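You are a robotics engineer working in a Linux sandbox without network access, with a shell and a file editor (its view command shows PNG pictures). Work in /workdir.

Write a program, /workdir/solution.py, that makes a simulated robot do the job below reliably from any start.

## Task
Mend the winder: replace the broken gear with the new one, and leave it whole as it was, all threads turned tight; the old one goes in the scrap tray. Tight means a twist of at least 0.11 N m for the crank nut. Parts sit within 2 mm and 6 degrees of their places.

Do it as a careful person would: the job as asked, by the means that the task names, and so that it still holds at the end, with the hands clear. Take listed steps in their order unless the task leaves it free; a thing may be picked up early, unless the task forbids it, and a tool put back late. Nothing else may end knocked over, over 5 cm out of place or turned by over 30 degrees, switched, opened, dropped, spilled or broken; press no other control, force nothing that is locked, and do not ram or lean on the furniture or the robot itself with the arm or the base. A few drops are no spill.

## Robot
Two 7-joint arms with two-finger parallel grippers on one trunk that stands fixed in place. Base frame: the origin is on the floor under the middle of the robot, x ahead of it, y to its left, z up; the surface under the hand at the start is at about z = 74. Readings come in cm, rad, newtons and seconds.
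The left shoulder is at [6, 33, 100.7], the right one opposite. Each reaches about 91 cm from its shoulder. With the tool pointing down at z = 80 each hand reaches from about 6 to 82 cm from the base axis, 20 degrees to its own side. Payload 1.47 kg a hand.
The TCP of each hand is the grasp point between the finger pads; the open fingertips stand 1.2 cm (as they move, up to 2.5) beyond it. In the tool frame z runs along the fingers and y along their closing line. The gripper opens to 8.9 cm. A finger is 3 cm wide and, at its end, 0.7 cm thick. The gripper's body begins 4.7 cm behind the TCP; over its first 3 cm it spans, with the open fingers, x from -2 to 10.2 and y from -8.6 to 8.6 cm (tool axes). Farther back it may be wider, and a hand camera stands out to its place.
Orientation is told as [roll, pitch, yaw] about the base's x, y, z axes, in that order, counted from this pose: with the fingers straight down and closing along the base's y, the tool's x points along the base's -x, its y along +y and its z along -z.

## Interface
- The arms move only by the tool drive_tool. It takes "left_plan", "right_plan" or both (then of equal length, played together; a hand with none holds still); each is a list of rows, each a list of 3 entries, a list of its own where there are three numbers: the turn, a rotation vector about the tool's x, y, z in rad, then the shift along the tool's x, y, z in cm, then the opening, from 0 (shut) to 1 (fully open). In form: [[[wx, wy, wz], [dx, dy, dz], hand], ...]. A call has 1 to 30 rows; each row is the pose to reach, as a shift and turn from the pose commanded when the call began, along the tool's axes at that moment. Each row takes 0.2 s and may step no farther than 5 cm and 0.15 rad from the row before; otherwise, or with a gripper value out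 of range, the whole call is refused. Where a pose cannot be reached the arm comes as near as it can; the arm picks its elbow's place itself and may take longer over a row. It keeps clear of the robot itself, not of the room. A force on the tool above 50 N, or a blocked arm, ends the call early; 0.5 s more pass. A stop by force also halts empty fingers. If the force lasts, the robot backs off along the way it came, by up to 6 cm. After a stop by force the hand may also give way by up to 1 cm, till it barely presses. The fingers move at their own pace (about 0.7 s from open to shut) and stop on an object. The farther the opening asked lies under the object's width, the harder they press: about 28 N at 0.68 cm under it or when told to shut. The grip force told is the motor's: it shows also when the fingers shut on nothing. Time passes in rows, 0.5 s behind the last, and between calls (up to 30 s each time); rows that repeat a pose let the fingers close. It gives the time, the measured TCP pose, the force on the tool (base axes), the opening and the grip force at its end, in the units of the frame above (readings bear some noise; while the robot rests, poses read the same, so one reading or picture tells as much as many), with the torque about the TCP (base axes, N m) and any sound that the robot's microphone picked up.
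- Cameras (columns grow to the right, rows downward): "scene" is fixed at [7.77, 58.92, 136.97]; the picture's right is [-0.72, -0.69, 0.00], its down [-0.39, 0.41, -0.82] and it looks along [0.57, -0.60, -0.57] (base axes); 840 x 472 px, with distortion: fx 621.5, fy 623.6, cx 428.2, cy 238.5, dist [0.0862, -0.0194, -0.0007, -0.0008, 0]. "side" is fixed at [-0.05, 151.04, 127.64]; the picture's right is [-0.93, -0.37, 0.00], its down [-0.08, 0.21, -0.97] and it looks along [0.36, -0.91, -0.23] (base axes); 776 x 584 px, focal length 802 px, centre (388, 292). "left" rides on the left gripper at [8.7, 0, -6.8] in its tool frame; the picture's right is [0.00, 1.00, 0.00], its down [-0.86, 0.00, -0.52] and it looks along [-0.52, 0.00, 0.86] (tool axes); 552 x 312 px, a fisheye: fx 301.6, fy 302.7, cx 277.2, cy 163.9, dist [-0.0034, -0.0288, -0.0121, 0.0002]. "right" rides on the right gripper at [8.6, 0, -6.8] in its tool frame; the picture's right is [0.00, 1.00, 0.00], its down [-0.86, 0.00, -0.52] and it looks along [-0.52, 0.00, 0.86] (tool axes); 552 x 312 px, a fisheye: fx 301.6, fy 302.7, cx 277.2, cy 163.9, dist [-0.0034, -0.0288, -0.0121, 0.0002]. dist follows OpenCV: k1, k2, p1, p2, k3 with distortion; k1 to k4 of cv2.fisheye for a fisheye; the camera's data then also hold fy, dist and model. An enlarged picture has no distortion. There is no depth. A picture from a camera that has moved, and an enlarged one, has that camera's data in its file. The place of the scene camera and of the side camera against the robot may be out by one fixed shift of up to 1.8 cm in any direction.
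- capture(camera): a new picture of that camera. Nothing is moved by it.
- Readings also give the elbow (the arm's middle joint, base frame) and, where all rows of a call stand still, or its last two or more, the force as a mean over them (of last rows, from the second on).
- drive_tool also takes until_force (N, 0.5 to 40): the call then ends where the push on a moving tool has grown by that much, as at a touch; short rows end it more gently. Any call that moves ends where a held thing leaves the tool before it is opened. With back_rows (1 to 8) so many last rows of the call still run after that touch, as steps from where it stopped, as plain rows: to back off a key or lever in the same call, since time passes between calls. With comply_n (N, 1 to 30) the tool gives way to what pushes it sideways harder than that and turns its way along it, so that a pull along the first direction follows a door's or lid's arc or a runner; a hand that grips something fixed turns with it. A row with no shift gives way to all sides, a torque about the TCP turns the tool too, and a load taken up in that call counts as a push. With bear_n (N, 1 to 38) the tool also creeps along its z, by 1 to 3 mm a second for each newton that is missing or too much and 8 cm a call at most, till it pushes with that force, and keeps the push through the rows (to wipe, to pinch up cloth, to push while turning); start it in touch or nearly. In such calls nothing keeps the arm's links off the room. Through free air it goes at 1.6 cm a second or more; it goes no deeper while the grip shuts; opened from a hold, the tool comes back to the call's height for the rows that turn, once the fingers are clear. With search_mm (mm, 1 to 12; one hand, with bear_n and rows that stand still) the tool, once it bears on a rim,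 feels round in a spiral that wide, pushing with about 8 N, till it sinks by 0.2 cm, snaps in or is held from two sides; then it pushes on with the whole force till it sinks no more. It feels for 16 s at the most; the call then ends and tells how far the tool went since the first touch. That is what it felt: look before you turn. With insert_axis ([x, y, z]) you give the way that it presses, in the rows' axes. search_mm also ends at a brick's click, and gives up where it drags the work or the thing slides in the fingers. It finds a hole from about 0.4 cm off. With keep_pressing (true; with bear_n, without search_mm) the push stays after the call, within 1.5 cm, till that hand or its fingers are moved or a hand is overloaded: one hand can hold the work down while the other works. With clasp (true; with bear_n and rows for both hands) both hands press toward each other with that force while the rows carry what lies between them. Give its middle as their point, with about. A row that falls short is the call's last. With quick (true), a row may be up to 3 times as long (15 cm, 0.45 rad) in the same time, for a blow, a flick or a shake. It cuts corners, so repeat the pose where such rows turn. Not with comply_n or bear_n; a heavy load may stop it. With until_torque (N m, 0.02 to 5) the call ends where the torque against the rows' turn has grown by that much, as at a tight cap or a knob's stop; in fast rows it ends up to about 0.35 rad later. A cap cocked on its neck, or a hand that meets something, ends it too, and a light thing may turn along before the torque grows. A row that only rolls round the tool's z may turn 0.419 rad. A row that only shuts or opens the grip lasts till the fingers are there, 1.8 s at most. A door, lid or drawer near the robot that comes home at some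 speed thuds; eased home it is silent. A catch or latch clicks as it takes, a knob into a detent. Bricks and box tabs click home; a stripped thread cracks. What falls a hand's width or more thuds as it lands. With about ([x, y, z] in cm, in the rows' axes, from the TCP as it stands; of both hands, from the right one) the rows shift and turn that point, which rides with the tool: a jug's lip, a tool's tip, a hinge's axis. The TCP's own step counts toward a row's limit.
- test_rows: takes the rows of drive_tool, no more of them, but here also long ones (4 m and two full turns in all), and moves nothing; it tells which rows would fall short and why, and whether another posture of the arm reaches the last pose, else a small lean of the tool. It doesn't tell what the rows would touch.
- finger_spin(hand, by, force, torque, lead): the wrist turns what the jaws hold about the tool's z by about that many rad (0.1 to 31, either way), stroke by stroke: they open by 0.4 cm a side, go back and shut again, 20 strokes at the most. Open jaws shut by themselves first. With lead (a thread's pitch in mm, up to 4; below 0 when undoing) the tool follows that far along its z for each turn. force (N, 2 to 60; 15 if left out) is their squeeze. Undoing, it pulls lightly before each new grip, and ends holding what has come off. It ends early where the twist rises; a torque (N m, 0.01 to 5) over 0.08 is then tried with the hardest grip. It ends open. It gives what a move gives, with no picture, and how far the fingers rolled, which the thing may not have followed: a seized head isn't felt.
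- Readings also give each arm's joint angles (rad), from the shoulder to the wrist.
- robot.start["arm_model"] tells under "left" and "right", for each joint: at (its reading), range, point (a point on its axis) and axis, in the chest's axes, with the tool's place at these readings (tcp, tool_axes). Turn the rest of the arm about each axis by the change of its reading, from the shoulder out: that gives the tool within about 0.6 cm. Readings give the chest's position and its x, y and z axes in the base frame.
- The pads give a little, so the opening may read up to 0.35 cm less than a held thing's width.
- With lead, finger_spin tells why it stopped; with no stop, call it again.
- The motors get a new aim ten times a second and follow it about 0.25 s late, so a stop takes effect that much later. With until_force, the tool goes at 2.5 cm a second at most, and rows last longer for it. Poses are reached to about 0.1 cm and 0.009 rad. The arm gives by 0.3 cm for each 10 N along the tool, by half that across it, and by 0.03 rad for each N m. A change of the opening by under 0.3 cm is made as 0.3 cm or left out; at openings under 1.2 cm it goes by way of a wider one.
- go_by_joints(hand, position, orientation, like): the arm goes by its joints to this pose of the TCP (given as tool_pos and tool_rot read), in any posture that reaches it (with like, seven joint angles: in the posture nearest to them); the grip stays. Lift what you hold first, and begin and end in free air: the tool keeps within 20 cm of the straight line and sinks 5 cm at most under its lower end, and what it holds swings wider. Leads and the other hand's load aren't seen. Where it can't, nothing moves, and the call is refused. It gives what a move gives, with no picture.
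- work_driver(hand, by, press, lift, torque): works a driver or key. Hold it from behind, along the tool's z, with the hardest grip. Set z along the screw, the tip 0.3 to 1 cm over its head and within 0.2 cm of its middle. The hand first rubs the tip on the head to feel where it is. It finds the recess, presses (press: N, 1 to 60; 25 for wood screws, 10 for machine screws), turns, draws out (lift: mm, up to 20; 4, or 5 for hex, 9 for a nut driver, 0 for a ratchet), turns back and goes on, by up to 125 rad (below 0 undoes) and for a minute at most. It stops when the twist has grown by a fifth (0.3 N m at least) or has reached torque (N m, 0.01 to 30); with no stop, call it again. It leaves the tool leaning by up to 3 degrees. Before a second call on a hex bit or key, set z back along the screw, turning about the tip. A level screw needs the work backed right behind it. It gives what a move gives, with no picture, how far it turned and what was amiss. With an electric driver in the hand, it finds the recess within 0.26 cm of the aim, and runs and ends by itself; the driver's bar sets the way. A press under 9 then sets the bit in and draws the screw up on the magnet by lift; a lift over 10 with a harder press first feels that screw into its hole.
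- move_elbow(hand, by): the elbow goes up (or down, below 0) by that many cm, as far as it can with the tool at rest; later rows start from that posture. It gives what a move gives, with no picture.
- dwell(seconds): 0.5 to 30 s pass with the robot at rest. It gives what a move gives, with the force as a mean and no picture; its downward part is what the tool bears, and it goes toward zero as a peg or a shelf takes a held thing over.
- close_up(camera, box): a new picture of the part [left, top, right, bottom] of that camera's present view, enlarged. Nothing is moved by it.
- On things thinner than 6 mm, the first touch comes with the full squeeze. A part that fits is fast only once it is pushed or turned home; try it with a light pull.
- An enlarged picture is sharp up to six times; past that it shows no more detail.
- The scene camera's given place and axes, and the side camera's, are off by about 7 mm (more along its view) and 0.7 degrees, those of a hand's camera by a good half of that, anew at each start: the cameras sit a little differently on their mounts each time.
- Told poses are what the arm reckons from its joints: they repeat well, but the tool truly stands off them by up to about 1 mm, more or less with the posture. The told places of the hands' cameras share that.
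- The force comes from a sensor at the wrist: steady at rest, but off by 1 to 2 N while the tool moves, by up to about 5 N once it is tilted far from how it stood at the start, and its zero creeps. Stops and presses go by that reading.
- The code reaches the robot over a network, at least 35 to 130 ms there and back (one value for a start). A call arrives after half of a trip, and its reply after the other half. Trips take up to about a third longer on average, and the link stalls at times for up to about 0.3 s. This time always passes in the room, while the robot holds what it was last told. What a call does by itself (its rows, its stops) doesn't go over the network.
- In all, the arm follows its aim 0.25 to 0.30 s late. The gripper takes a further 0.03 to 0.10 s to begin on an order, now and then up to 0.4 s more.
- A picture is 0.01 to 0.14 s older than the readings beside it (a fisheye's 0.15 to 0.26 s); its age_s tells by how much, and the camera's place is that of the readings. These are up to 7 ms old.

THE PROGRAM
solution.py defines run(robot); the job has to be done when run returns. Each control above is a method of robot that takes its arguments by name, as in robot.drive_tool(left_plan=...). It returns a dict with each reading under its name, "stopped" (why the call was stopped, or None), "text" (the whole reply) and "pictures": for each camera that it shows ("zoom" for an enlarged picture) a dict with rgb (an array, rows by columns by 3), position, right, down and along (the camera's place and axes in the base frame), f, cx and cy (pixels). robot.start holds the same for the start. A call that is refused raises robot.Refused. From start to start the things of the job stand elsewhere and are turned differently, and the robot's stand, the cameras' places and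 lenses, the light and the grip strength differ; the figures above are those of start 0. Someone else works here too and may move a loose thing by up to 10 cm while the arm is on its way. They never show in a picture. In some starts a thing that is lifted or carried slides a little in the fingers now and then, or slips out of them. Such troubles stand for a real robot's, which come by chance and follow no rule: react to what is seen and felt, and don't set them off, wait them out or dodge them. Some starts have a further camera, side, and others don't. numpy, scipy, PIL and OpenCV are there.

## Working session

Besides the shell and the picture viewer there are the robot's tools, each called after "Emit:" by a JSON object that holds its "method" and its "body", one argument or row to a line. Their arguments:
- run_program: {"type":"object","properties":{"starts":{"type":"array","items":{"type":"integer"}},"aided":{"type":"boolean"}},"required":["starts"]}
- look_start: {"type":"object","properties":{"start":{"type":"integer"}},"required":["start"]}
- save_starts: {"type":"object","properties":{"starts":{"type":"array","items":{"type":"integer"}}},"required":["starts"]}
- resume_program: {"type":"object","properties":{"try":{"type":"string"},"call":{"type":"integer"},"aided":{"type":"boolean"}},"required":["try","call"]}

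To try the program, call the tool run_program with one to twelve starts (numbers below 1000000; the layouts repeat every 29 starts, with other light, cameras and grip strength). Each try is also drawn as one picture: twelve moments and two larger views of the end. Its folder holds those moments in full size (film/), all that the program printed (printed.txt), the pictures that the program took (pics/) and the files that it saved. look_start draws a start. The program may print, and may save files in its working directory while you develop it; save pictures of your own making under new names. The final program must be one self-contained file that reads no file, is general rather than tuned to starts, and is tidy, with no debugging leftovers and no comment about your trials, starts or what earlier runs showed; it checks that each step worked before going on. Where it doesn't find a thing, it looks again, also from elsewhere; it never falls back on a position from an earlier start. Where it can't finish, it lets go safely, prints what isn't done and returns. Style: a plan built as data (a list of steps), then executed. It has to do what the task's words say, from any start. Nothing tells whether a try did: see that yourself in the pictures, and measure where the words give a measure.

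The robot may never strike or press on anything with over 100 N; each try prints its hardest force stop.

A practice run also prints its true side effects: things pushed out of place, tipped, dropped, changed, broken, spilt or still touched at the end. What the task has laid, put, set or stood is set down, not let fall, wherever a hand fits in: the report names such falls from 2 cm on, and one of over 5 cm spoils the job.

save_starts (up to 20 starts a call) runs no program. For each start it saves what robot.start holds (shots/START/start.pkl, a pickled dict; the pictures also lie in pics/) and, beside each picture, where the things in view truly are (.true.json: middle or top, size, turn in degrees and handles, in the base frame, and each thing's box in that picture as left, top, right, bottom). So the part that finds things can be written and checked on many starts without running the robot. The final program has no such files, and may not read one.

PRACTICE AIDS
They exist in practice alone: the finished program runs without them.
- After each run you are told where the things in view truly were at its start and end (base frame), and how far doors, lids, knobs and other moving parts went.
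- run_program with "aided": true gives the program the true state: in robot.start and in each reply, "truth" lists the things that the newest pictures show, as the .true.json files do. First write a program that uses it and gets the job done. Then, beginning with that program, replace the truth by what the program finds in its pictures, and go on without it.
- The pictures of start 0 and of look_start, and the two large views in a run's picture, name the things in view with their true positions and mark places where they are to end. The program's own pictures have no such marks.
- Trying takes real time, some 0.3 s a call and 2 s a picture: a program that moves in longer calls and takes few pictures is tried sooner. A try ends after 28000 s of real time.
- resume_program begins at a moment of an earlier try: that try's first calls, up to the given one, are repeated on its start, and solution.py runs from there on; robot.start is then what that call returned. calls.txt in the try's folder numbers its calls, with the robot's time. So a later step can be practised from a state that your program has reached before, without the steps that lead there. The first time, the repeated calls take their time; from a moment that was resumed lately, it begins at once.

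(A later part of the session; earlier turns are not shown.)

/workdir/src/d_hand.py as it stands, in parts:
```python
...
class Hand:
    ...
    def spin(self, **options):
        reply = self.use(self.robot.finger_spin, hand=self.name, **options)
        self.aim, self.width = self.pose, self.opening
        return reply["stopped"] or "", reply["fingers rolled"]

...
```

Emit:
{"method": "run_program", "body": {
  "starts": [1000,1001,1002,1003,1004,1005,1006,1007,1008,1009,1010,1011]
}}

```text
start 1000: the program ran to its end; ended at 800 s after 227 calls; force stops 0; side effects: none; picture: runs/057_start1000/film.png
truly, at the start (base frame, cm): winder base middle [62.6, 22.6, 80.1], turned -91.0 degrees; new gear middle [68.2, -4.4, 76.4], turned 9.0 degrees; spindle pinion middle [62.7, 27.3, 78.3], turned -91.0 degrees; gear guard middle [62.5, 21.5, 78.8], turned -91.0 degrees; winder crank middle [62.4, 15.9, 80.7], turned -91.0 degrees; winding cone middle [62.7, 27.3, 83.3], turned -91.0 degrees; crank nut middle [62.4, 17.7, 80.9], turned -91.0 degrees; broken gear middle [62.4, 17.7, 78.3], turned -91.0 degrees; scrap tray top [49.2, 1.0, 75.2], turned -74.0 degrees; scrap tray middle [49.2, 1.0, 75.8], turned -164.0 degrees; winder parts board middle [58.4, 13.1, 74.4], turned -92.0 degrees
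truly, at the end (base frame, cm): winder base middle [62.5, 22.6, 80.1], turned -92.0 degrees; new gear middle [62.4, 17.7, 78.3], turned -3.0 degrees; spindle pinion middle [62.7, 27.3, 78.3], turned -92.0 degrees; gear guard middle [62.5, 21.5, 78.8], turned -92.0 degrees; winder crank middle [62.3, 15.9, 80.7], turned -93.0 degrees; winding cone middle [62.7, 27.3, 83.3], turned -92.0 degrees; crank nut middle [62.4, 17.7, 80.9], turned 112.0 degrees; broken gear middle [49.3, 0.9, 76.8], turned -91.0 degrees; scrap tray top [49.2, 1.0, 75.2], turned -74.0 degrees; lavender soap middle [57.0, 70.0, 75.0], turned -95.0 degrees; winder parts board middle [58.4, 13.1, 74.4], turned -92.0 degrees; cedar ring middle [58.0, 78.0, 74.8], turned 90.0 degrees

start 1001: the program ran to its end; ended at 862 s after 230 calls; force stops 0; side effects: none; picture: runs/057_start1001/film.png
truly, at the start (base frame, cm): winder base middle [62.4, 7.7, 80.1], turned -101.0 degrees; new gear middle [73.1, -19.8, 76.4], turned 50.0 degrees; gear guard middle [62.1, 6.6, 78.8], turned -101.0 degrees; winder crank middle [61.1, 1.1, 80.7], turned -101.0 degrees; winding cone middle [63.3, 12.3, 83.3], turned -101.0 degrees; crank nut middle [61.4, 2.9, 80.9], turned -101.0 degrees; broken gear middle [61.4, 2.9, 78.3], turned -101.0 degrees; scrap tray top [59.0, -16.8, 75.2], turned 4.0 degrees; scrap tray middle [59.0, -16.8, 75.8], turned -86.0 degrees; winder parts board middle [63.0, 4.7, 74.4], turned -86.0 degrees
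truly, at the end (base frame, cm): winder base middle [62.4, 7.7, 80.1], turned -101.0 degrees; new gear middle [61.4, 2.9, 78.3], turned 76.0 degrees; gear guard middle [62.2, 6.6, 78.8], turned -101.0 degrees; winder crank middle [61.0, 1.1, 80.7], turned -104.0 degrees; winding cone middle [63.3, 12.3, 83.3], turned -101.0 degrees; crank nut middle [61.4, 2.9, 80.9], turned -6.0 degrees; broken gear middle [59.0, -16.7, 76.8], turned -101.0 degrees; scrap tray top [59.0, -16.8, 75.2], turned 4.0 degrees; lavender soap middle [62.0, 60.0, 75.0], turned -95.0 degrees; folded jumper middle [45.4, 75.5, 78.3], turned -89.0 degrees; cedar ring middle [63.0, 68.0, 74.8], turned 90.0 degrees; folded jumper middle [46.0, 76.3, 75.8], turned -91.0 degrees; scrap tray middle [59.0, -16.8, 75.8], turned -86.0 degrees; woollens tray middle [43.5, 78.5, 75.1], turned -90.0 degrees

start 1002: the program ran to its end; ended at 802 s after 222 calls; force stops 0; side effects: none; picture: runs/057_start1002/film.png
truly, at the start (base frame, cm): winder base middle [60.3, 29.9, 80.1], turned -103.0 degrees; new gear middle [66.8, -10.8, 76.4], turned -20.0 degrees; gear guard middle [60.1, 28.8, 78.8], turned -103.0 degrees; winder crank middle [58.8, 23.4, 80.7], turned -103.0 degrees; winding cone middle [61.4, 34.5, 83.3], turned -103.0 degrees; crank nut middle [59.2, 25.1, 80.9], turned -103.0 degrees; broken gear middle [59.2, 25.1, 78.3], turned -103.0 degrees; scrap tray top [49.7, 8.4, 75.2], turned 155.0 degrees; scrap tray middle [49.7, 8.4, 75.8], turned 65.0 degrees; winder parts board middle [58.0, 17.2, 74.4], turned -93.0 degrees; winder leaflet middle [84.2, 21.0, 87.3], turned -88.0 degrees
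truly, at the end (base frame, cm): winder base middle [60.2, 29.8, 80.1], turned -104.0 degrees; new gear middle [59.0, 25.1, 78.3], turned -13.0 degrees; gear guard middle [59.9, 28.7, 78.8], turned -104.0 degrees; winder crank middle [58.6, 23.3, 80.7], turned -103.0 degrees; winding cone middle [61.3, 34.4, 83.3], turned -104.0 degrees; crank nut middle [59.0, 25.0, 80.9], turned -142.0 degrees; broken gear middle [49.8, 8.4, 76.8], turned -103.0 degrees; scrap tray top [49.7, 8.4, 75.2], turned 155.0 degrees; lavender soap middle [57.0, 70.0, 75.0], turned -95.0 degrees; winder parts board middle [58.0, 17.2, 74.4], turned -93.0 degrees; cedar ring middle [58.0, 78.0, 74.8], turned 90.0 degrees; scrap tray middle [49.7, 8.4, 75.8], turned 65.0 degrees

start 1003: the program ran to its end; ended at 895 s after 264 calls; force stops 0; side effects: none; picture: runs/057_start1003/film.png
truly, at the start (base frame, cm): winder base middle [69.6, 15.2, 80.1], turned -73.0 degrees; new gear middle [77.5, -22.9, 76.4], turned 14.0 degrees; gear guard middle [69.9, 14.1, 78.8], turned -73.0 degrees; winder crank middle [71.5, 8.8, 80.7], turned -73.0 degrees; winding cone middle [68.3, 19.7, 83.3], turned -73.0 degrees; crank nut middle [71.0, 10.5, 80.9], turned -73.0 degrees; broken gear middle [71.0, 10.5, 78.3], turned -73.0 degrees; scrap tray top [62.1, -13.5, 75.2], turned -4.0 degrees; scrap tray middle [62.1, -13.5, 75.8], turned -94.0 degrees
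truly, at the end (base frame, cm): winder base middle [69.5, 15.2, 80.1], turned -74.0 degrees; new gear middle [70.8, 10.5, 78.3], turned 17.0 degrees; gear guard middle [69.8, 14.0, 78.8], turned -74.0 degrees; winder crank middle [71.4, 8.7, 80.7], turned -73.0 degrees; winding cone middle [68.2, 19.7, 83.3], turned -75.0 degrees; crank nut middle [70.8, 10.4, 80.9], turned -67.0 degrees; broken gear middle [62.1, -13.6, 76.8], turned -74.0 degrees; scrap tray top [62.1, -13.5, 75.2], turned -4.0 degrees; lavender soap middle [67.0, 65.0, 75.0], turned -95.0 degrees; folded jumper middle [50.4, 80.5, 78.3], turned -89.0 degrees; scrap tray middle [62.1, -13.5, 75.8], turned -94.0 degrees; folded jumper middle [51.0, 81.3, 75.8], turned -91.0 degrees; cedar ring middle [68.0, 73.0, 74.8], turned 90.0 degrees

start 1004: the program ran to its end; ended at 853 s after 247 calls; force stops 1, the hardest at 50 N; side effects: none; picture: runs/057_start1004/film.png
truly, at the start (base frame, cm): winder base middle [60.2, 15.7, 80.1], turned -101.0 degrees; new gear middle [67.3, -15.5, 76.4], turned 10.0 degrees; gear guard middle [60.0, 14.5, 78.8], turned -101.0 degrees; winder crank middle [58.9, 9.0, 80.7], turned -101.0 degrees; winding cone middle [61.2, 20.2, 83.3], turned -101.0 degrees; crank nut middle [59.3, 10.8, 80.9], turned -101.0 degrees; broken gear middle [59.3, 10.8, 78.3], turned -101.0 degrees; scrap tray top [49.9, -6.4, 75.2], turned -135.0 degrees; scrap tray middle [49.9, -6.4, 75.8], turned 135.0 degrees; winder parts board middle [57.6, 7.3, 74.4], turned -94.0 degrees; lavender soap middle [57.0, 60.0, 75.0], turned -95.0 degrees
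truly, at the end (base frame, cm): winder base middle [60.2, 15.7, 80.1], turned -102.0 degrees; new gear middle [59.2, 10.8, 78.3], turned -12.0 degrees; gear guard middle [60.0, 14.6, 78.8], turned -102.0 degrees; winder crank middle [58.8, 9.1, 80.7], turned -102.0 degrees; winding cone middle [61.1, 20.2, 83.3], turned -103.0 degrees; crank nut middle [59.2, 10.9, 80.9], turned -95.0 degrees; broken gear middle [49.8, -6.5, 76.8], turned -101.0 degrees; scrap tray top [49.9, -6.4, 75.2], turned -135.0 degrees; lavender soap middle [57.0, 60.0, 75.0], turned -95.0 degrees; cedar ring middle [58.0, 68.0, 74.8], turned 90.0 degrees; folded jumper middle [40.4, 75.5, 78.3], turned -89.0 degrees; folded jumper middle [41.0, 76.3, 75.8], turned -91.0 degrees; woollens tray middle [38.5, 78.5, 75.1], turned -90.0 degrees; scrap tray middle [49.9, -6.4, 75.8], turned 135.0 degrees
the left arm was stopped: stopped in row 1 (left hand): the force on the tool passed its limit at 50 N (the readings are from after the stop); the commanded pose is now the measured one; looking again

start 1005: the program ran to its end; ended at 867 s after 238 calls; force stops 0; side effects: none; picture: runs/057_start1005/film.png
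truly, at the start (base frame, cm): winder base middle [59.3, 9.1, 80.1], turned -65.0 degrees; new gear middle [65.4, -22.1, 76.4], turned -40.0 degrees; gear guard middle [59.8, 8.1, 78.8], turned -65.0 degrees; winder crank middle [62.1, 3.0, 80.7], turned -65.0 degrees; winding cone middle [57.3, 13.4, 83.3], turned -65.0 degrees; crank nut middle [61.3, 4.6, 80.9], turned -65.0 degrees; broken gear middle [61.3, 4.6, 78.3], turned -65.0 degrees; scrap tray top [51.6, -15.1, 75.2], turned -4.0 degrees; scrap tray middle [51.6, -15.1, 75.8], turned -94.0 degrees; winder parts board middle [58.4, 5.7, 74.4], turned -94.0 degrees
truly, at the end (base frame, cm): winder base middle [59.3, 9.1, 80.1], turned -66.0 degrees; new gear middle [61.3, 4.6, 78.3], turned -66.0 degrees; gear guard middle [59.8, 8.1, 78.8], turned -66.0 degrees; winder crank middle [62.0, 3.0, 80.7], turned -66.0 degrees; winding cone middle [57.4, 13.4, 83.3], turned -65.0 degrees; crank nut middle [61.3, 4.7, 80.9], turned 166.0 degrees; broken gear middle [51.7, -15.0, 76.8], turned -66.0 degrees; scrap tray top [51.6, -15.1, 75.2], turned -4.0 degrees; lavender soap middle [57.0, 65.0, 75.0], turned -95.0 degrees; scrap tray middle [51.6, -15.1, 75.8], turned -94.0 degrees; cedar ring middle [58.0, 73.0, 74.8], turned 90.0 degrees; folded jumper middle [40.4, 80.5, 78.3], turned -89.0 degrees; folded jumper middle [41.0, 81.3, 75.8], turned -91.0 degrees
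the guard slipped out of the left hand; looking again

start 1006: the program ran to its end; ended at 913 s after 269 calls; force stops 0; side effects: none; picture: runs/057_start1006/film.png
truly, at the start (base frame, cm): winder base middle [64.9, 11.8, 80.1], turned -85.0 degrees; new gear middle [75.9, -13.5, 76.4], turned 77.0 degrees; gear guard middle [65.0, 10.7, 78.8], turned -85.0 degrees; winder crank middle [65.5, 5.1, 80.7], turned -85.0 degrees; winding cone middle [64.4, 16.4, 83.3], turned -85.0 degrees; crank nut middle [65.3, 6.9, 80.9], turned -85.0 degrees; broken gear middle [65.3, 6.9, 78.3], turned -85.0 degrees; scrap tray top [61.4, -8.7, 75.2], turned -80.0 degrees; scrap tray middle [61.4, -8.7, 75.8], turned -170.0 degrees
truly, at the end (base frame, cm): winder base middle [64.8, 11.7, 80.1], turned -85.0 degrees; new gear middle [65.3, 6.9, 78.3], turned 96.0 degrees; gear guard middle [65.0, 10.6, 78.8], turned -85.0 degrees; winder crank middle [65.5, 5.1, 80.7], turned -84.0 degrees; winding cone middle [64.4, 16.4, 83.3], turned -74.0 degrees; crank nut middle [65.3, 6.8, 80.9], turned -92.0 degrees; broken gear middle [61.4, -8.7, 76.8], turned -85.0 degrees; scrap tray top [61.4, -8.7, 75.2], turned -80.0 degrees; lavender soap middle [62.0, 70.0, 75.0], turned -95.0 degrees; winder parts board middle [65.0, 14.2, 74.4], turned -91.0 degrees; cedar ring middle [63.0, 78.0, 74.8], turned 90.0 degrees

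start 1007: the program ran to its end; ended at 989 s after 295 calls; force stops 0; side effects: none; picture: runs/057_start1007/film.png
truly, at the start (base frame, cm): winder base middle [63.0, 22.1, 80.1], turned -99.0 degrees; new gear middle [73.9, -17.6, 76.4], turned -13.0 degrees; gear guard middle [62.8, 21.0, 78.8], turned -99.0 degrees; winder crank middle [62.0, 15.4, 80.7], turned -99.0 degrees; winding cone middle [63.7, 26.7, 83.3], turned -99.0 degrees; crank nut middle [62.2, 17.2, 80.9], turned -99.0 degrees; broken gear middle [62.2, 17.2, 78.3], turned -99.0 degrees; scrap tray top [63.0, 0.3, 75.2], turned 86.0 degrees; scrap tray middle [63.0, 0.3, 75.8], turned -4.0 degrees; winder parts board middle [62.7, 12.6, 74.4], turned -90.0 degrees
truly, at the end (base frame, cm): winder base middle [62.9, 22.0, 80.1], turned -99.0 degrees; new gear middle [62.1, 17.2, 78.3], turned -7.0 degrees; gear guard middle [62.8, 20.9, 78.8], turned -99.0 degrees; winder crank middle [61.9, 15.4, 80.7], turned -97.0 degrees; winding cone middle [63.7, 26.6, 83.3], turned -104.0 degrees; crank nut middle [62.2, 17.2, 80.9], turned -93.0 degrees; broken gear middle [63.0, 0.4, 76.8], turned -99.0 degrees; scrap tray top [63.0, 0.3, 75.2], turned 86.0 degrees; lavender soap middle [62.0, 65.0, 75.0], turned -95.0 degrees; folded jumper middle [45.4, 80.5, 78.3], turned -89.0 degrees; cedar ring middle [63.0, 73.0, 74.8], turned 90.0 degrees; folded jumper middle [46.0, 81.3, 75.8], turned -91.0 degrees; winder parts board middle [62.7, 12.6, 74.4], turned -90.0 degrees; woollens tray middle [43.5, 83.5, 75.1], turned -90.0 degrees
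the guard slipped out of the left hand; looking again
the cone is not where it was; looking again

start 1008: the program ran to its end; ended at 841 s after 247 calls; force stops 0; side effects: none; picture: runs/057_start1008/film.png
truly, at the start (base frame, cm): winder base middle [64.3, 9.9, 80.1], turned -103.0 degrees; new gear middle [68.6, -23.2, 76.4], turned 152.0 degrees; gear guard middle [64.1, 8.8, 78.8], turned -103.0 degrees; winder crank middle [62.8, 3.4, 80.7], turned -103.0 degrees; winding cone middle [65.4, 14.5, 83.3], turned -103.0 degrees; crank nut middle [63.2, 5.1, 80.9], turned -103.0 degrees; broken gear middle [63.2, 5.1, 78.3], turned -103.0 degrees; scrap tray top [55.0, -13.7, 75.2], turned -7.0 degrees; scrap tray middle [55.0, -13.7, 75.8], turned -97.0 degrees; winder parts board middle [62.9, 6.7, 74.4], turned -97.0 degrees
truly, at the end (base frame, cm): winder base middle [64.3, 9.9, 80.1], turned -103.0 degrees; new gear middle [63.2, 5.1, 78.3], turned 167.0 degrees; gear guard middle [64.0, 8.7, 78.8], turned -103.0 degrees; winder crank middle [62.8, 3.4, 80.7], turned -103.0 degrees; winding cone middle [65.4, 14.4, 83.3], turned -103.0 degrees; crank nut middle [63.1, 5.1, 80.9], turned 159.0 degrees; broken gear middle [55.1, -13.6, 76.8], turned -104.0 degrees; scrap tray top [55.0, -13.7, 75.2], turned -7.0 degrees; lavender soap middle [62.0, 60.0, 75.0], turned -95.0 degrees; folded jumper middle [45.4, 75.5, 78.3], turned -89.0 degrees; cedar ring middle [63.0, 68.0, 74.8], turned 90.0 degrees; folded jumper middle [46.0, 76.3, 75.8], turned -91.0 degrees; scrap tray middle [55.0, -13.7, 75.8], turned -97.0 degrees; woollens tray middle [43.5, 78.5, 75.1], turned -90.0 degrees

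start 1009: the program ran to its end; ended at 771 s after 226 calls; force stops 0; side effects: none; picture: runs/057_start1009/film.png
truly, at the start (base frame, cm): winder base middle [59.5, 20.6, 80.1], turned -80.0 degrees; new gear middle [67.4, -10.1, 76.4], turned 32.0 degrees; gear guard middle [59.7, 19.5, 78.8], turned -80.0 degrees; winder crank middle [60.6, 13.9, 80.7], turned -80.0 degrees; winding cone middle [58.7, 25.2, 83.3], turned -80.0 degrees; crank nut middle [60.3, 15.7, 80.9], turned -80.0 degrees; broken gear middle [60.3, 15.7, 78.3], turned -80.0 degrees; scrap tray top [48.6, -4.2, 75.2], turned -109.0 degrees; scrap tray middle [48.6, -4.2, 75.8], turned 161.0 degrees; winder parts board middle [58.8, 9.1, 74.4], turned -92.0 degrees; winder leaflet middle [86.5, 12.1, 87.3], turned -94.0 degrees
truly, at the end (base frame, cm): winder base middle [59.5, 20.6, 80.1], turned -81.0 degrees; new gear middle [60.3, 15.7, 78.3], turned 9.0 degrees; gear guard middle [59.6, 19.5, 78.8], turned -80.0 degrees; winder crank middle [60.6, 13.9, 80.7], turned -81.0 degrees; winding cone middle [58.7, 25.3, 83.3], turned -80.0 degrees; crank nut middle [60.3, 15.8, 80.9], turned -177.0 degrees; broken gear middle [48.7, -4.2, 76.8], turned -81.0 degrees; scrap tray top [48.6, -4.2, 75.2], turned -109.0 degrees; lavender soap middle [57.0, 65.0, 75.0], turned -95.0 degrees; cedar ring middle [58.0, 73.0, 74.8], turned 90.0 degrees; folded jumper middle [40.4, 80.5, 78.3], turned -89.0 degrees; folded jumper middle [41.0, 81.3, 75.8], turned -91.0 degrees

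start 1010: the program ran to its end; ended at 898 s after 238 calls; force stops 0; side effects: none; picture: runs/057_start1010/film.png
truly, at the start (base frame, cm): winder base middle [55.9, 8.9, 80.1], turned -97.0 degrees; new gear middle [61.8, -19.7, 76.4], turned 36.0 degrees; gear guard middle [55.8, 7.7, 78.8], turned -97.0 degrees; winder crank middle [55.1, 2.2, 80.7], turned -97.0 degrees; winding cone middle [56.5, 13.5, 83.3], turned -97.0 degrees; crank nut middle [55.3, 4.0, 80.9], turned -97.0 degrees; broken gear middle [55.3, 4.0, 78.3], turned -97.0 degrees; scrap tray top [47.9, -11.5, 75.2], turned -95.0 degrees; scrap tray middle [47.9, -11.5, 75.8], turned 175.0 degrees; winder parts board middle [57.9, 0.3, 74.4], turned -89.0 degrees
truly, at the end (base frame, cm): winder base middle [55.9, 8.9, 80.1], turned -97.0 degrees; new gear middle [55.3, 4.0, 78.3], turned -8.0 degrees; gear guard middle [55.7, 7.8, 78.8], turned -97.0 degrees; winder crank middle [55.0, 2.2, 80.7], turned -98.0 degrees; winding cone middle [56.5, 13.5, 83.3], turned -96.0 degrees; crank nut middle [55.3, 4.0, 80.9], turned 74.0 degrees; broken gear middle [48.0, -11.5, 76.8], turned -97.0 degrees; scrap tray top [47.9, -11.5, 75.2], turned -95.0 degrees; lavender soap middle [57.0, 55.0, 75.0], turned -95.0 degrees; cedar ring middle [58.0, 63.0, 74.8], turned 90.0 degrees; folded jumper middle [40.4, 70.5, 78.3], turned -89.0 degrees; folded jumper middle [41.0, 71.3, 75.8], turned -91.0 degrees; woollens tray middle [38.5, 73.5, 75.1], turned -90.0 degrees; scrap tray middle [47.9, -11.5, 75.8], turned 175.0 degrees
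the guard slipped out of the left hand; looking again

start 1011: the program ran to its end; ended at 1150 s after 342 calls; force stops 0; side effects: none; picture: runs/057_start1011/film.png
truly, at the start (base frame, cm): winder base middle [54.4, 1.0, 80.1], turned -75.0 degrees; new gear middle [69.8, -21.3, 76.4], turned -128.0 degrees; gear guard middle [54.6, -0.1, 78.8], turned -75.0 degrees; winder crank middle [56.1, -5.5, 80.7], turned -75.0 degrees; winding cone middle [53.2, 5.5, 83.3], turned -75.0 degrees; crank nut middle [55.6, -3.8, 80.9], turned -75.0 degrees; broken gear middle [55.6, -3.8, 78.3], turned -75.0 degrees; scrap tray top [54.0, -18.4, 75.2], turned 4.0 degrees; scrap tray middle [54.0, -18.4, 75.8], turned -86.0 degrees; winder parts board middle [58.0, 3.2, 74.4], turned -86.0 degrees
truly, at the end (base frame, cm): winder base middle [54.3, 1.1, 80.1], turned -75.0 degrees; new gear middle [55.5, -3.7, 78.3], turned -165.0 degrees; gear guard middle [54.6, 0.0, 78.8], turned -75.0 degrees; winder crank middle [56.1, -5.4, 80.7], turned -75.0 degrees; winding cone middle [53.2, 5.6, 83.3], turned 106.0 degrees; crank nut middle [55.6, -3.7, 80.9], turned -24.0 degrees; broken gear middle [54.0, -18.3, 76.8], turned -75.0 degrees; scrap tray top [54.0, -18.3, 75.2], turned 4.0 degrees; lavender soap middle [57.0, 65.0, 75.0], turned -95.0 degrees; scrap tray middle [54.0, -18.3, 75.8], turned -86.0 degrees; cedar ring middle [58.0, 73.0, 74.8], turned 90.0 degrees; folded jumper middle [40.4, 80.5, 78.3], turned -89.0 degrees; folded jumper middle [41.0, 81.3, 75.8], turned -91.0 degrees
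the crank slipped out of the left hand; looking again
the cone slipped out of the right hand; looking again
the cone slipped out of the left hand; looking again
```

```bash
cd /workdir; ls runs/057_start1004 | head; grep -n -i "50 N\|passed its limit" runs/057_start1004/calls.txt | head; sed -n 1,5p runs/057_start1004/calls.txt | cut -c1-300; wc -l runs/057_start1004/calls.txt
```

```text
calls.txt
film
film.png
pics
printed.txt
solution.py
1 13.2 s drive_tool
2 14.3 s drive_tool
3 16.2 s go_by_joints
4 18.5 s drive_tool
5 18.6 s close_up
247 runs/057_start1004/calls.txt
```

View /workdir/runs/057_start1004/film.png

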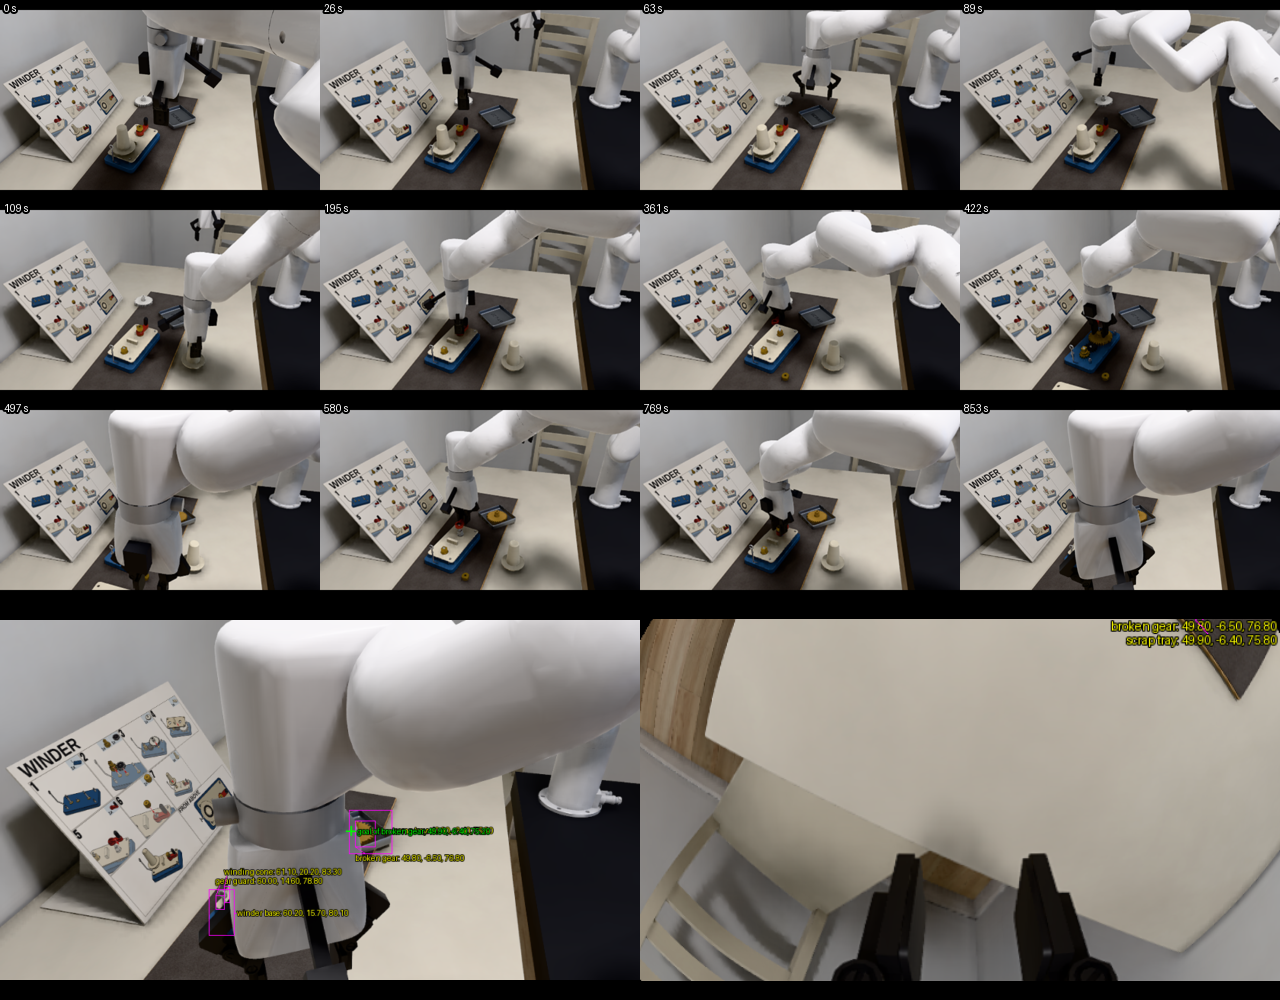

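```bash
cd /workdir; cat runs/057_start1004/printed.txt; awk '{printf "%s:%s:%s  ", $1,$2,$4} NR%8==0{print ""}' runs/057_start1004/calls.txt | sed 's/drive_tool/d/g; s/close_up/C/g; s/finger_spin/SPIN/g; s/go_by_joints/J/g'; ls runs/057_start1004/pics | grep png | tr '\n' ' '; cat dev/debug.py
```

```text
the left arm was stopped: stopped in row 1 (left hand): the force on the tool passed its limit at 50 N (the readings are from after the stop); the commanded pose is now the measured one; looking again
1:13.2:d  2:14.3:d  3:16.2:J  4:18.5:d  5:18.6:C  6:26.0:d  7:26.1:C  8:34.6:d  
9:34.6:C  10:43.0:d  11:43.1:C  12:53.1:d  13:53.2:C  14:63.0:d  15:63.0:C  16:64.5:d  
17:66.8:J  18:69.1:d  19:69.1:C  20:73.7:d  21:73.8:C  22:77.7:d  23:77.8:C  24:88.8:d  
25:92.1:d  26:92.1:C  27:93.6:d  28:96.2:d  29:98.0:d  30:99.9:d  31:102.9:d  32:106.3:d  
33:106.4:C  34:107.7:d  35:108.7:d  36:111.5:d  37:112.5:d  38:114.4:d  39:115.8:d  40:115.9:C  
41:117.2:d  42:119.4:d  43:119.5:C  44:120.9:d  45:123.7:d  46:124.6:d  47:195.4:SPIN  48:196.2:d  
49:260.4:SPIN  50:261.2:d  51:322.8:SPIN  52:324.0:d  53:326.4:d  54:330.4:d  55:330.5:C  56:331.8:d  
57:333.0:d  58:335.2:d  59:336.2:d  60:337.9:d  61:339.3:d  62:339.4:C  63:342.6:d  64:342.7:C  
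65:344.0:d  66:346.9:d  67:348.6:d  68:351.1:d  69:352.8:d  70:356.8:d  71:356.8:C  72:358.0:d  
73:359.3:d  74:361.1:d  75:362.4:d  76:364.0:d  77:365.7:d  78:365.7:C  79:367.0:d  80:370.8:d  
81:370.9:C  82:372.1:d  83:374.9:d  84:376.1:d  85:377.1:d  86:378.1:d  87:380.2:d  88:380.3:C  
89:383.6:d  90:383.7:C  91:388.4:d  92:388.5:C  93:389.8:d  94:392.7:d  95:393.9:d  96:396.7:d  
97:400.6:d  98:404.4:d  99:404.5:C  100:405.9:d  101:406.9:d  102:409.3:d  103:410.4:d  104:412.0:d  
105:413.9:d  106:413.9:C  107:415.6:d  108:418.1:d  109:418.1:C  110:419.6:d  111:422.2:d  112:423.2:d  
113:426.7:d  114:429.1:d  115:432.7:d  116:432.8:C  117:438.8:d  118:439.9:d  119:442.1:d  120:443.2:d  
121:445.0:d  122:446.7:d  123:446.7:C  124:449.6:d  125:449.7:C  126:453.9:d  127:454.9:d  128:456.3:J  
129:459.7:d  130:459.8:C  131:464.3:d  132:464.4:C  133:469.1:d  134:469.2:C  135:473.2:d  136:473.3:C  
137:476.3:d  138:482.1:d  139:483.4:d  140:483.4:C  141:484.4:d  142:487.3:d  143:489.1:d  144:490.3:d  
145:493.5:d  146:497.1:d  147:497.2:C  148:499.0:d  149:505.7:d  150:507.4:d  151:508.5:d  152:510.3:d  
153:512.4:d  154:512.5:C  155:516.3:d  156:516.4:C  157:518.7:d  158:523.3:d  159:525.7:d  160:525.8:C  
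161:526.9:d  162:529.8:d  163:531.4:d  164:532.6:d  165:536.2:d  166:540.7:d  167:540.8:C  168:542.9:d  
169:548.3:d  170:551.1:d  171:552.2:d  172:553.5:d  173:555.1:d  174:557.0:d  175:557.0:C  176:560.4:d  
177:560.4:C  178:562.9:d  179:565.5:d  180:565.6:C  181:566.7:d  182:569.5:d  183:571.1:d  184:572.4:d  
185:574.0:d  186:578.0:d  187:578.1:C  188:580.2:d  189:583.9:d  190:588.8:d  191:590.0:d  192:591.0:d  
193:592.9:d  194:595.1:d  195:595.2:C  196:598.5:d  197:598.6:C  198:602.3:d  199:602.3:C  200:603.4:d  
201:606.0:d  202:607.3:d  203:608.5:d  204:610.5:d  205:615.0:d  206:615.0:C  207:617.1:d  208:619.3:d  
209:619.4:C  210:661.3:SPIN  211:662.1:d  212:710.7:SPIN  213:711.6:d  214:769.3:SPIN  215:770.1:d  216:781.9:SPIN  
217:783.3:d  218:785.1:d  219:787.0:d  220:787.1:C  221:790.4:d  222:790.4:C  223:793.2:d  224:795.8:d  
225:795.9:C  226:796.9:d  227:799.6:d  228:801.4:d  229:802.6:d  230:804.8:d  231:810.2:d  232:810.3:C  
233:812.2:d  234:814.0:d  235:832.2:d  236:833.4:d  237:834.4:d  238:836.2:d  239:838.1:d  240:838.2:C  
241:841.5:d  242:841.6:C  243:845.0:d  244:845.1:C  245:848.4:d  246:848.5:C  247:853.2:d  000_left.png 000_right.png 000_scene.png 000_side.png 007_zoom.png 010_zoom.png 013_zoom.png 016_zoom.png 019_zoom.png 022_zoom.png 027_zoom.png 029_zoom.png 032_zoom.png 036_zoom.png 045_zoom.png 054_zoom.png 057_zoom.png 073_zoom.png 080_zoom.png 083_zoom.png 090_zoom.png 098_zoom.png 101_zoom.png 109_zoom.png 111_zoom.png 113_zoom.png 121_zoom.png 128_zoom.png 131_zoom.png 139_zoom.png 147_zoom.png 149_zoom.png 154_zoom.png 156_zoom.png 159_zoom.png 161_zoom.png 165_zoom.png 173_zoom.png 180_zoom.png 182_zoom.png 187_zoom.png 194_zoom.png 203_zoom.png 205_zoom.png 208_zoom.png 215_zoom.png 224_zoom.png 226_zoom.png 228_zoom.png 236_zoom.png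 239_zoom.png 253_zoom.png 255_zoom.png 258_zoom.png 266_zoom.png 274_zoom.png 276_zoom.png 278_zoom.png 280_zoom.png 

# ================= debugging wrapper (not part of the final program)
import time as _time, pickle as _pickle, traceback as _tb, os as _os, sys as _sys
np.set_printoptions(precision=2, suppress=True, linewidth=200)
_D = dict(log=None, n=0, calls=0, truth={}, t=0, depth=0, t0=_time.time(), mender=None)
_NAMES = {"winder": "winder base", "nut": "crank nut", "cone": "winding cone", "crank": "winder crank", "guard": "gear guard", "pinion": "spindle pinion", "idler": "idler gear"}
def _log(*a):
    if _D["log"] is None: _D["log"] = open("log.txt", "w")
    print(f"[{_D['calls']:3d} {_D['t']:5.0f}]" + " " * _D["depth"], *a, file=_D["log"], flush=True)
def _desc(T): return f"[{T[0,3]:.2f} {T[1,3]:.2f} {T[2,3]:.2f}] y{math.degrees(yaw_of(T)):.1f} t{math.degrees(tilt_of(T)):.1f}"
def _versus(part, pose):
    t = _D["truth"].get(_NAMES.get(part.name, part.name))
    if not t: return ""
    c = Body(part.shape).corners(); mid = (c.min(0) + c.max(0)) / 2
    mid = {"winder": (-4.9, 0, 5.3), "new gear": (0, 0, 1.64), "broken gear": (0, 0, 1.64), "scrap tray": (0, 0, 1.0)}.get(part.name, mid)
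    dy = math.degrees(wrapped(yaw_of(pose) - math.radians(t["yaw"]), part.period or TURN / 4))
    return f" | err {apply(pose, mid) - t['centre']} dyaw {dy:.1f} tilt {t['tilt']}"
class _Robot:
    def __init__(s, r): s.r, s.start, s.Refused = r, r.start, r.Refused; s.take(r.start)
    def take(s, r):
        _D["t"] = r.get("t", _D["t"])
        for t in r.get("truth") or []:
            if "centre" in t: _D["truth"][t["name"]] = t
    def __getattr__(s, name):
        def call(**k):
            _D["calls"] += 1
            try: r = getattr(s.r, name)(**k)
            except s.Refused as e: _log("REFUSED", name, e); raise
            s.take(r); _D["last"] = r
            if name not in ("capture", "close_up"):
                h = k.get("hand") or ("right" if "right_plan" in k else "left"); plan = k.get(h + "_plan")
                opts = {a: b for a, b in k.items() if not a.endswith("_plan") and a != "hand"}
                extra = [l for l in r["text"].split("\n") if not l.startswith(("left", "right", "chest", "t:", "stopped"))]
                _log(f". {h[0]} {name[:5]} {len(plan) if plan else ''} {opts or ''} ->", r[h + "_tool_pos"], r[h + "_tool_rot"], "F", r[h + "_ft_force"], "T", r[h + "_torque"], "o", r[h + "_opening"], "J", [round(r[h + "_joint angles"][i], 1) for i in range(7)], (r["stopped"] or "").replace("stopped in ", "").replace(f" ({h} hand)", "").replace("the force on the tool ", "F ")[:150], " ".join(extra)[:200])
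            return r
        return call
def _trace(cls, name):
    f = getattr(cls, name)
    def g(self, *a, **k):
        _D["mender"] = self
        if name == "carry_out":
            _pickle.dump(dict(step=[i for i, s in enumerate(PLAN) if s[1] is a[0] and s[2] == a[1]][0], board=self.bench.board.pose.tolist(),
                parts={n: (q.pose.tolist(), q.found, q.sure, q in self.bench.base.riders) for n, q in self.bench.parts.items()},
                hands=[(h.aim.tolist(), h.width, h.mount.tolist(), h.calibrated, h is self.active) for h in self.hands]), open(f"state_{_D['calls']}.pkl", "wb"))
        _log(name, *[getattr(x, "name", x if isinstance(x, str) else "") for x in a]); _D["depth"] += 1
        try: return f(self, *a, **k)
        except Trouble as e:
            if not getattr(e, "logged", 0): _log("TROUBLE", e); e.logged = 1
            raise
        finally:
            _D["depth"] -= 1
            if name in ("locate", "review", "see_held", "release"):
                p = a[0].held if name == "see_held" else a[-1]
                if p: _log(f"= {p.name} {_desc(p.pose)} seat {np.array(self.bench.off_seat(p))}{_versus(p, p.pose)}")
            if name == "calibrate": _log("= mount", a[0].mount[:3, 3], np.degrees(rotation_vector(a[0].mount[:3, :3])))
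    g.__name__ = name; setattr(cls, name, g)
for _c, _ns in ((Lookout, "calibrate inspect locate survey withdraw hunt examine"), (Mender, "choose_grasp approach stand_up set_down lift see_held carry release lay park line_up insert review recover carry_out")):
    for _n in _ns.split():
        if hasattr(_c, _n): _trace(_c, _n)
def _overlay(v, bodies, others):
    im = v.rgb[..., ::-1].copy()
    for b in bodies:
        P, t = b.edges(v.eye); sh = v.shows(P, others); P, t = P[sh], t[sh]
        if len(P) < 3: continue
        off, g, cl, sc = v.match(P, t, 0.05)
        for q, o, c, s in zip(v.project(P), off, cl, sc):
            cv2.circle(im, (int(q[0] * 8), int(q[1] * 8)), 6, (0, 255, 0) if c > .5 and abs(o) < max(.04, 1.2 / s) else (255, 0, 255), -1, cv2.LINE_AA, 3)
    return im
_best_fit = Lookout.best_fit
def _bf(self, part, views, *a, **k):
    t0 = _time.process_time(); b = _best_fit(self, part, views, *a, **k); v = views[-1]
    _log(f"fit {part.name} v{[getattr(x, 'n', 0) for x in views]} {a} score {b.score:.2f} n{b.seen:.0f} {'flat' if b.sigma[2] < .05 else 'free'} {_desc(b.pose)}{_versus(part, b.pose)} {_time.process_time() - t0:.1f}s")
    cv2.imwrite(f"o{getattr(v, 'n', 0):03d}_{part.name.replace(' ', '')}.jpg", _overlay(v, [b], self.bench.others(part)))
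    return b
Lookout.best_fit = _bf
_sightings = Lookout.sightings
def _sg(self, part, views, *a):
    t0 = _time.process_time(); S = _sightings(self, part, views, *a)
    _log(f"sight {part.name} v{[getattr(x, 'n', 0) for x in views]} {a[0]} {_time.process_time() - t0:.0f}s " + (f"{S[0].score:.2f} {_desc(S[0].pose)}{_versus(part, S[0].pose)} next " + " ".join(f"{s.score:.2f}/t{math.degrees(tilt_of(s.pose)):.0f}" for s in S[1:] if distance(s.pose, S[0].pose) > 0.6 or abs(tilt_of(s.pose) - tilt_of(S[0].pose)) > 0.3)[:40] if S else "nothing"))
    if S: cv2.imwrite(f"o{getattr(views[-1], 'n', 0):03d}_sight.jpg", _overlay(views[-1], S[:1], self.bench.others(part)))
    return S
Lookout.sightings = _sg
_fit_held = Mender.fit_held
def _fh(self, hand, view):
    t0 = _time.process_time(); b = _fit_held(self, hand, view)
    _log(f"fit in see_held v[{view.n}] score {b.score:.2f} n{b.seen:.0f} {_desc(b.pose)} sigma {b.sigma[4]} {_time.process_time() - t0:.0f}s")
    cv2.imwrite(f"o{view.n:03d}_see_held.jpg", _overlay(view, [b], self.bench.others(hand.held)))
    return b
Mender.fit_held = _fh
_fit = fit
def fit(b, views, others=(), *a, **k):
    r = _fit(b, views, others, *a, **k); who = _sys._getframe(1).f_code.co_name
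    if who not in ("fitted", "<genexpr>", "<listcomp>"):
        _log(f"fit in {who} v{[getattr(x, 'n', 0) for x in views]} score {b.score:.2f} n{b.seen:.0f} {_desc(b.pose)}")
        cv2.imwrite(f"o{getattr(views[-1], 'n', 0):03d}_{who}.jpg", _overlay(views[-1], [b], others))
    return r
_picture = Hand.picture
def _pic(self, *a, **k):
    v = _picture(self, *a, **k); _D["n"] += 1; v.n = _D["n"]
    p = list(_D["last"]["pictures"].values())[0]; m = _D["mender"]
    _pickle.dump(dict(pic={**p, "rgb": cv2.imencode(".png", np.asarray(p["rgb"]))[1]}, told=v.told, mount=self.mount.copy(), tool=self.pose, opening=self.opening, hand=self.name,
                      truth=dict(_D["truth"]), parts={n: (q.pose, q.found, q in m.bench.base.riders) for n, q in m.bench.parts.items()}, board=m.bench.board.pose), open(f"v{v.n:03d}.pkl", "wb"))
    return v
Hand.picture = _pic
_run = run
_STATE = None
def _resumed(robot):
    now = robot.start; st = _STATE["start"]; robot.start = st
    for p in st["pictures"].values(): p["rgb"] = np.zeros((312, 552, 3), np.uint8)
    init = Mender.__init__
    def new_init(self, r):
        init(self, r); b = self.bench; b.board.pose = np.array(_STATE["board"]); b.base.riders = []
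        for n, (pose, found, sure, on) in _STATE["parts"].items():
            q = b.parts[n]; q.pose, q.found, q.sure = np.array(pose), found, sure
            if on: b.base.riders.append(q)
        for h, (aim, width, mount, cal, act) in zip(self.hands, _STATE["hands"]):
            h.aim, h.width, h.mount[:] = np.array(aim), width, np.array(mount)
            if "left_tool_pos" in now: h.readings = now
            else: h.readings = robot.dwell(seconds=0.5)
            h.calibrated = cal
            if act: self.active = h
        if _STATE.get("lost"):
            for h in self.hands: h.aim, h.width = h.pose, h.opening
            q = b.parts[PLAN[_STATE["step"]][2]]; b.unmount(q); q.found = q.sure = False
            q.move_to(placed(*(self.active.pose[:3, 3] - q.middle())) @ q.pose)
    Mender.__init__ = new_init; Mender.survey = lambda self: None
    _D["calls"] = _STATE["call"]; _D["n"] = 100
    _STATE["plan"] = list(PLAN); co = Mender.carry_out
    def skip(self, action, name):
        i = [i for i, s in enumerate(PLAN) if s[1] is action and s[2] == name][0]
        if _STATE["step"] <= i <= _STATE["last"]: co(self, action, name)
    Mender.carry_out = skip
    robot.dwell = robot.r.dwell
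def run(robot):
    try:
        robot = _Robot(robot)
        if _STATE: _resumed(robot)
        _run(robot)
    except Exception: _log("\n".join(l for l in _tb.format_exc().split("\n") if "^^" not in l and "~~" not in l and " in g" not in l and "try: return" not in l)); print(_tb.format_exc()[-200:])
    print(f"calls {_D['calls']} pictures {_D['n']} t {_D['t']:.0f} real {_time.time() - _D['t0']:.0f}")
```

```bash
cd /workdir; cat > solution.py <<'EOF'
def run(robot):
    print(robot.start["text"][:1500])
EOF
```

```text
(no output)
```

Emit:
{"method": "resume_program", "body": {
  "try": "057_start1004",
  "call": 236
}}

```text
start 1004: the program ran to its end; ended at 833 s after 0 calls; force stops 1, the hardest at 50 N; side effects: winder cone is still touched; picture: runs/058_start1004/film.png
truly, at the start (base frame, cm): winder base middle [60.2, 15.7, 80.1], turned -101.0 degrees; new gear middle [67.3, -15.5, 76.4], turned 10.0 degrees; gear guard middle [60.0, 14.5, 78.8], turned -101.0 degrees; winder crank middle [58.9, 9.0, 80.7], turned -101.0 degrees; winding cone middle [61.2, 20.2, 83.3], turned -101.0 degrees; crank nut middle [59.3, 10.8, 80.9], turned -101.0 degrees; broken gear middle [59.3, 10.8, 78.3], turned -101.0 degrees; scrap tray top [49.9, -6.4, 75.2], turned -135.0 degrees; scrap tray middle [49.9, -6.4, 75.8], turned 135.0 degrees; winder parts board middle [57.6, 7.3, 74.4], turned -94.0 degrees; lavender soap middle [57.0, 60.0, 75.0], turned -95.0 degrees
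truly, at the end (base frame, cm): winder base middle [60.2, 15.7, 80.1], turned -102.0 degrees; new gear middle [59.2, 10.8, 78.3], turned -12.0 degrees; gear guard middle [60.0, 14.6, 78.8], turned -102.0 degrees; winder crank middle [58.8, 9.1, 80.7], turned -102.0 degrees; winding cone middle [61.1, 20.2, 83.4], turned -103.0 degrees; crank nut middle [59.2, 10.9, 80.9], turned -95.0 degrees; broken gear middle [49.8, -6.5, 76.8], turned -101.0 degrees; scrap tray top [49.9, -6.4, 75.2], turned -135.0 degrees; winder parts board middle [57.6, 7.3, 74.4], turned -94.0 degrees; winder leaflet middle [87.3, 4.0, 87.3], turned -89.0 degrees; scrap tray middle [49.9, -6.4, 75.8], turned 135.0 degrees; lavender soap middle [57.0, 60.0, 75.0], turned -95.0 degrees
t: 833.4
left_tool_pos: [61.2, 19.93, 86.63]
left_tool_rot: [-0.012, 0.004, 2.4]
left_ft_force: [2.1, 0.9, -1.0]
left_torque: [-0.01, -0.03, 0.01]
left_opening: 3.6
left_grasp_force: 21.9
left_joint angles: [0.068, 0.426, 0.19, 1.785, -0.108, 0.93, -0.436]
left_elbow: [22.7, 30.89, 125.29]
right_tool_pos: [43.94, -45.0, 97.62]
right_tool_rot: [-0.002, 0.0, -1.049]
right_ft_force: [0.4, 0.4, 0.5]
right_torque: [-0.06, 0.06, -0.01]
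right_opening: 3.16
right_grasp_force: 0.0
right_joint angles: [-0.129, -0.246, -0.162, 2.271, -0.045, 1.117, -2.361]
right_elbow: [3.79, -33.6, 130.4]
left joints allow a turn about the tool's z of: [3.142, -4.189]
chest position: [0.03, -0.0, 100.69]
chest axes: [[1.0, 0.0, -0.0001], [0.0, 1.0, 0.0], [0.0001, 0.0, 1.0]]
stops so far: 1, the hardest at 50 N
stopped in row 3 (left hand): the force on the tool changed by as much as was asked; the commanded pose now lies on the row's line, as far along as the tool got
```

Emit:
{"method": "resume_program", "body": {
  "try": "057_start1004",
  "call": 127
}}

```text
start 1004: the program ran to its end; ended at 455 s after 0 calls; force stops 1, the hardest at 50 N; side effects: none; picture: runs/059_start1004/film.png
truly, at the start (base frame, cm): winder base middle [60.2, 15.7, 80.1], turned -101.0 degrees; new gear middle [67.3, -15.5, 76.4], turned 10.0 degrees; gear guard middle [60.0, 14.5, 78.8], turned -101.0 degrees; winder crank middle [58.9, 9.0, 80.7], turned -101.0 degrees; winding cone middle [61.2, 20.2, 83.3], turned -101.0 degrees; crank nut middle [59.3, 10.8, 80.9], turned -101.0 degrees; broken gear middle [59.3, 10.8, 78.3], turned -101.0 degrees; scrap tray top [49.9, -6.4, 75.2], turned -135.0 degrees; scrap tray middle [49.9, -6.4, 75.8], turned 135.0 degrees; winder parts board middle [57.6, 7.3, 74.4], turned -94.0 degrees; lavender soap middle [57.0, 60.0, 75.0], turned -95.0 degrees
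truly, at the end (base frame, cm): winder base middle [60.2, 15.7, 80.1], turned -102.0 degrees; new gear middle [67.3, -15.5, 76.4], turned 10.0 degrees; gear guard middle [57.0, 35.5, 75.7], turned 176.0 degrees; winder crank middle [64.8, -0.8, 76.9], turned -102.0 degrees; winding cone middle [39.8, 16.6, 78.7], turned -101.0 degrees; crank nut middle [52.3, 25.8, 75.5], turned -93.0 degrees; broken gear middle [49.8, -6.4, 76.8], turned -101.0 degrees; scrap tray top [49.9, -6.4, 75.2], turned -135.0 degrees; lavender soap middle [57.0, 60.0, 75.0], turned -95.0 degrees; cedar ring middle [58.0, 68.0, 74.8], turned 90.0 degrees; folded jumper middle [40.4, 75.5, 78.3], turned -89.0 degrees; folded jumper middle [41.0, 76.3, 75.8], turned -91.0 degrees; woollens tray middle [38.5, 78.5, 75.1], turned -90.0 degrees; scrap tray middle [49.9, -6.4, 75.8], turned 135.0 degrees
t: 454.9
left_tool_pos: [43.93, 44.94, 97.78]
left_tool_rot: [0.003, 0.0, 1.569]
left_ft_force: [0.5, 0.1, -0.7]
left_mean force: [0.1, 0.05, -0.71]
left_torque: [0.01, 0.09, 0.01]
left_opening: 3.16
left_grasp_force: 0.0
left_joint angles: [-0.251, -0.244, -0.049, 2.265, -0.014, 1.122, -1.866]
left_elbow: [4.0, 32.8, 130.42]
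right_tool_pos: [43.97, -45.0, 97.68]
right_tool_rot: [0.002, -0.002, -1.046]
right_ft_force: [-0.1, 0.8, 0.3]
right_mean force: [0.07, 0.65, 0.32]
right_torque: [-0.12, -0.01, 0.0]
right_opening: 8.87
right_grasp_force: 0.0
right_joint angles: [0.307, -0.291, -0.562, 2.265, -0.169, 1.129, -2.258]
right_elbow: [2.91, -36.9, 130.01]
right joints allow a turn about the tool's z of: [5.411, -1.571]
chest position: [0.02, -0.0, 100.69]
chest axes: [[1.0, 0.0, 0.0], [0.0, 1.0, 0.0], [0.0, 0.0, 1.0]]
stops so far: 1, the hardest at 50 N
```

Emit:
{"method": "resume_program", "body": {
  "try": "057_start1004",
  "call": 84
}}

```text
start 1004: the program ran to its end; ended at 376 s after 0 calls; force stops 1, the hardest at 50 N; side effects: winder guard is still touched; picture: runs/060_start1004/film.png
truly, at the start (base frame, cm): winder base middle [60.2, 15.7, 80.1], turned -101.0 degrees; new gear middle [67.3, -15.5, 76.4], turned 10.0 degrees; gear guard middle [60.0, 14.5, 78.8], turned -101.0 degrees; winder crank middle [58.9, 9.0, 80.7], turned -101.0 degrees; winding cone middle [61.2, 20.2, 83.3], turned -101.0 degrees; crank nut middle [59.3, 10.8, 80.9], turned -101.0 degrees; broken gear middle [59.3, 10.8, 78.3], turned -101.0 degrees; scrap tray top [49.9, -6.4, 75.2], turned -135.0 degrees; scrap tray middle [49.9, -6.4, 75.8], turned 135.0 degrees; winder parts board middle [57.6, 7.3, 74.4], turned -94.0 degrees; lavender soap middle [57.0, 60.0, 75.0], turned -95.0 degrees
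truly, at the end (base frame, cm): winder base middle [60.2, 15.7, 80.1], turned -101.0 degrees; new gear middle [67.3, -15.5, 76.4], turned 10.0 degrees; spindle pinion middle [61.2, 20.3, 78.3], turned -101.0 degrees; gear guard middle [60.0, 14.6, 78.8], turned -101.0 degrees; winder crank middle [64.8, -0.8, 76.9], turned -102.0 degrees; winding cone middle [39.8, 16.6, 78.7], turned -101.0 degrees; crank nut middle [52.3, 25.8, 75.5], turned -93.0 degrees; broken gear middle [59.2, 10.9, 78.3], turned -102.0 degrees; scrap tray top [49.9, -6.4, 75.2], turned -135.0 degrees; winder parts board middle [57.6, 7.3, 74.4], turned -94.0 degrees; scrap tray middle [49.9, -6.4, 75.8], turned 135.0 degrees; winder leaflet middle [87.3, 4.0, 87.3], turned -89.0 degrees; lavender soap middle [57.0, 60.0, 75.0], turned -95.0 degrees
t: 376.1
left_tool_pos: [60.35, 15.44, 81.21]
left_tool_rot: [-0.002, 0.002, 2.939]
left_ft_force: [-0.1, 0.8, -0.6]
left_mean force: [-0.66, 0.81, 3.67]
left_torque: [0.05, 0.02, 0.01]
left_opening: 0.99
left_grasp_force: 20.0
left_joint angles: [0.281, 0.52, 0.035, 1.799, -0.028, 0.82, 0.129]
left_elbow: [24.3, 27.5, 123.52]
right_tool_pos: [43.97, -45.0, 97.68]
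right_tool_rot: [0.002, -0.002, -1.046]
right_ft_force: [-0.3, 0.4, 0.4]
right_mean force: [-0.11, 0.31, 0.28]
right_torque: [-0.06, -0.05, -0.01]
right_opening: 8.87
right_grasp_force: 0.0
right_joint angles: [0.307, -0.291, -0.562, 2.265, -0.171, 1.129, -2.258]
right_elbow: [2.91, -36.9, 130.01]
left joints allow a turn about the tool's z of: [3.665, -3.491]
chest position: [0.02, -0.0, 100.69]
chest axes: [[1.0, 0.0, 0.0], [0.0, 1.0, 0.0], [0.0, 0.0, 1.0]]
stops so far: 1, the hardest at 50 N
stopped in row 1 (left hand): the force on the tool passed its limit at 50 N (the readings are from after the stop); the commanded pose is now the measured one
```

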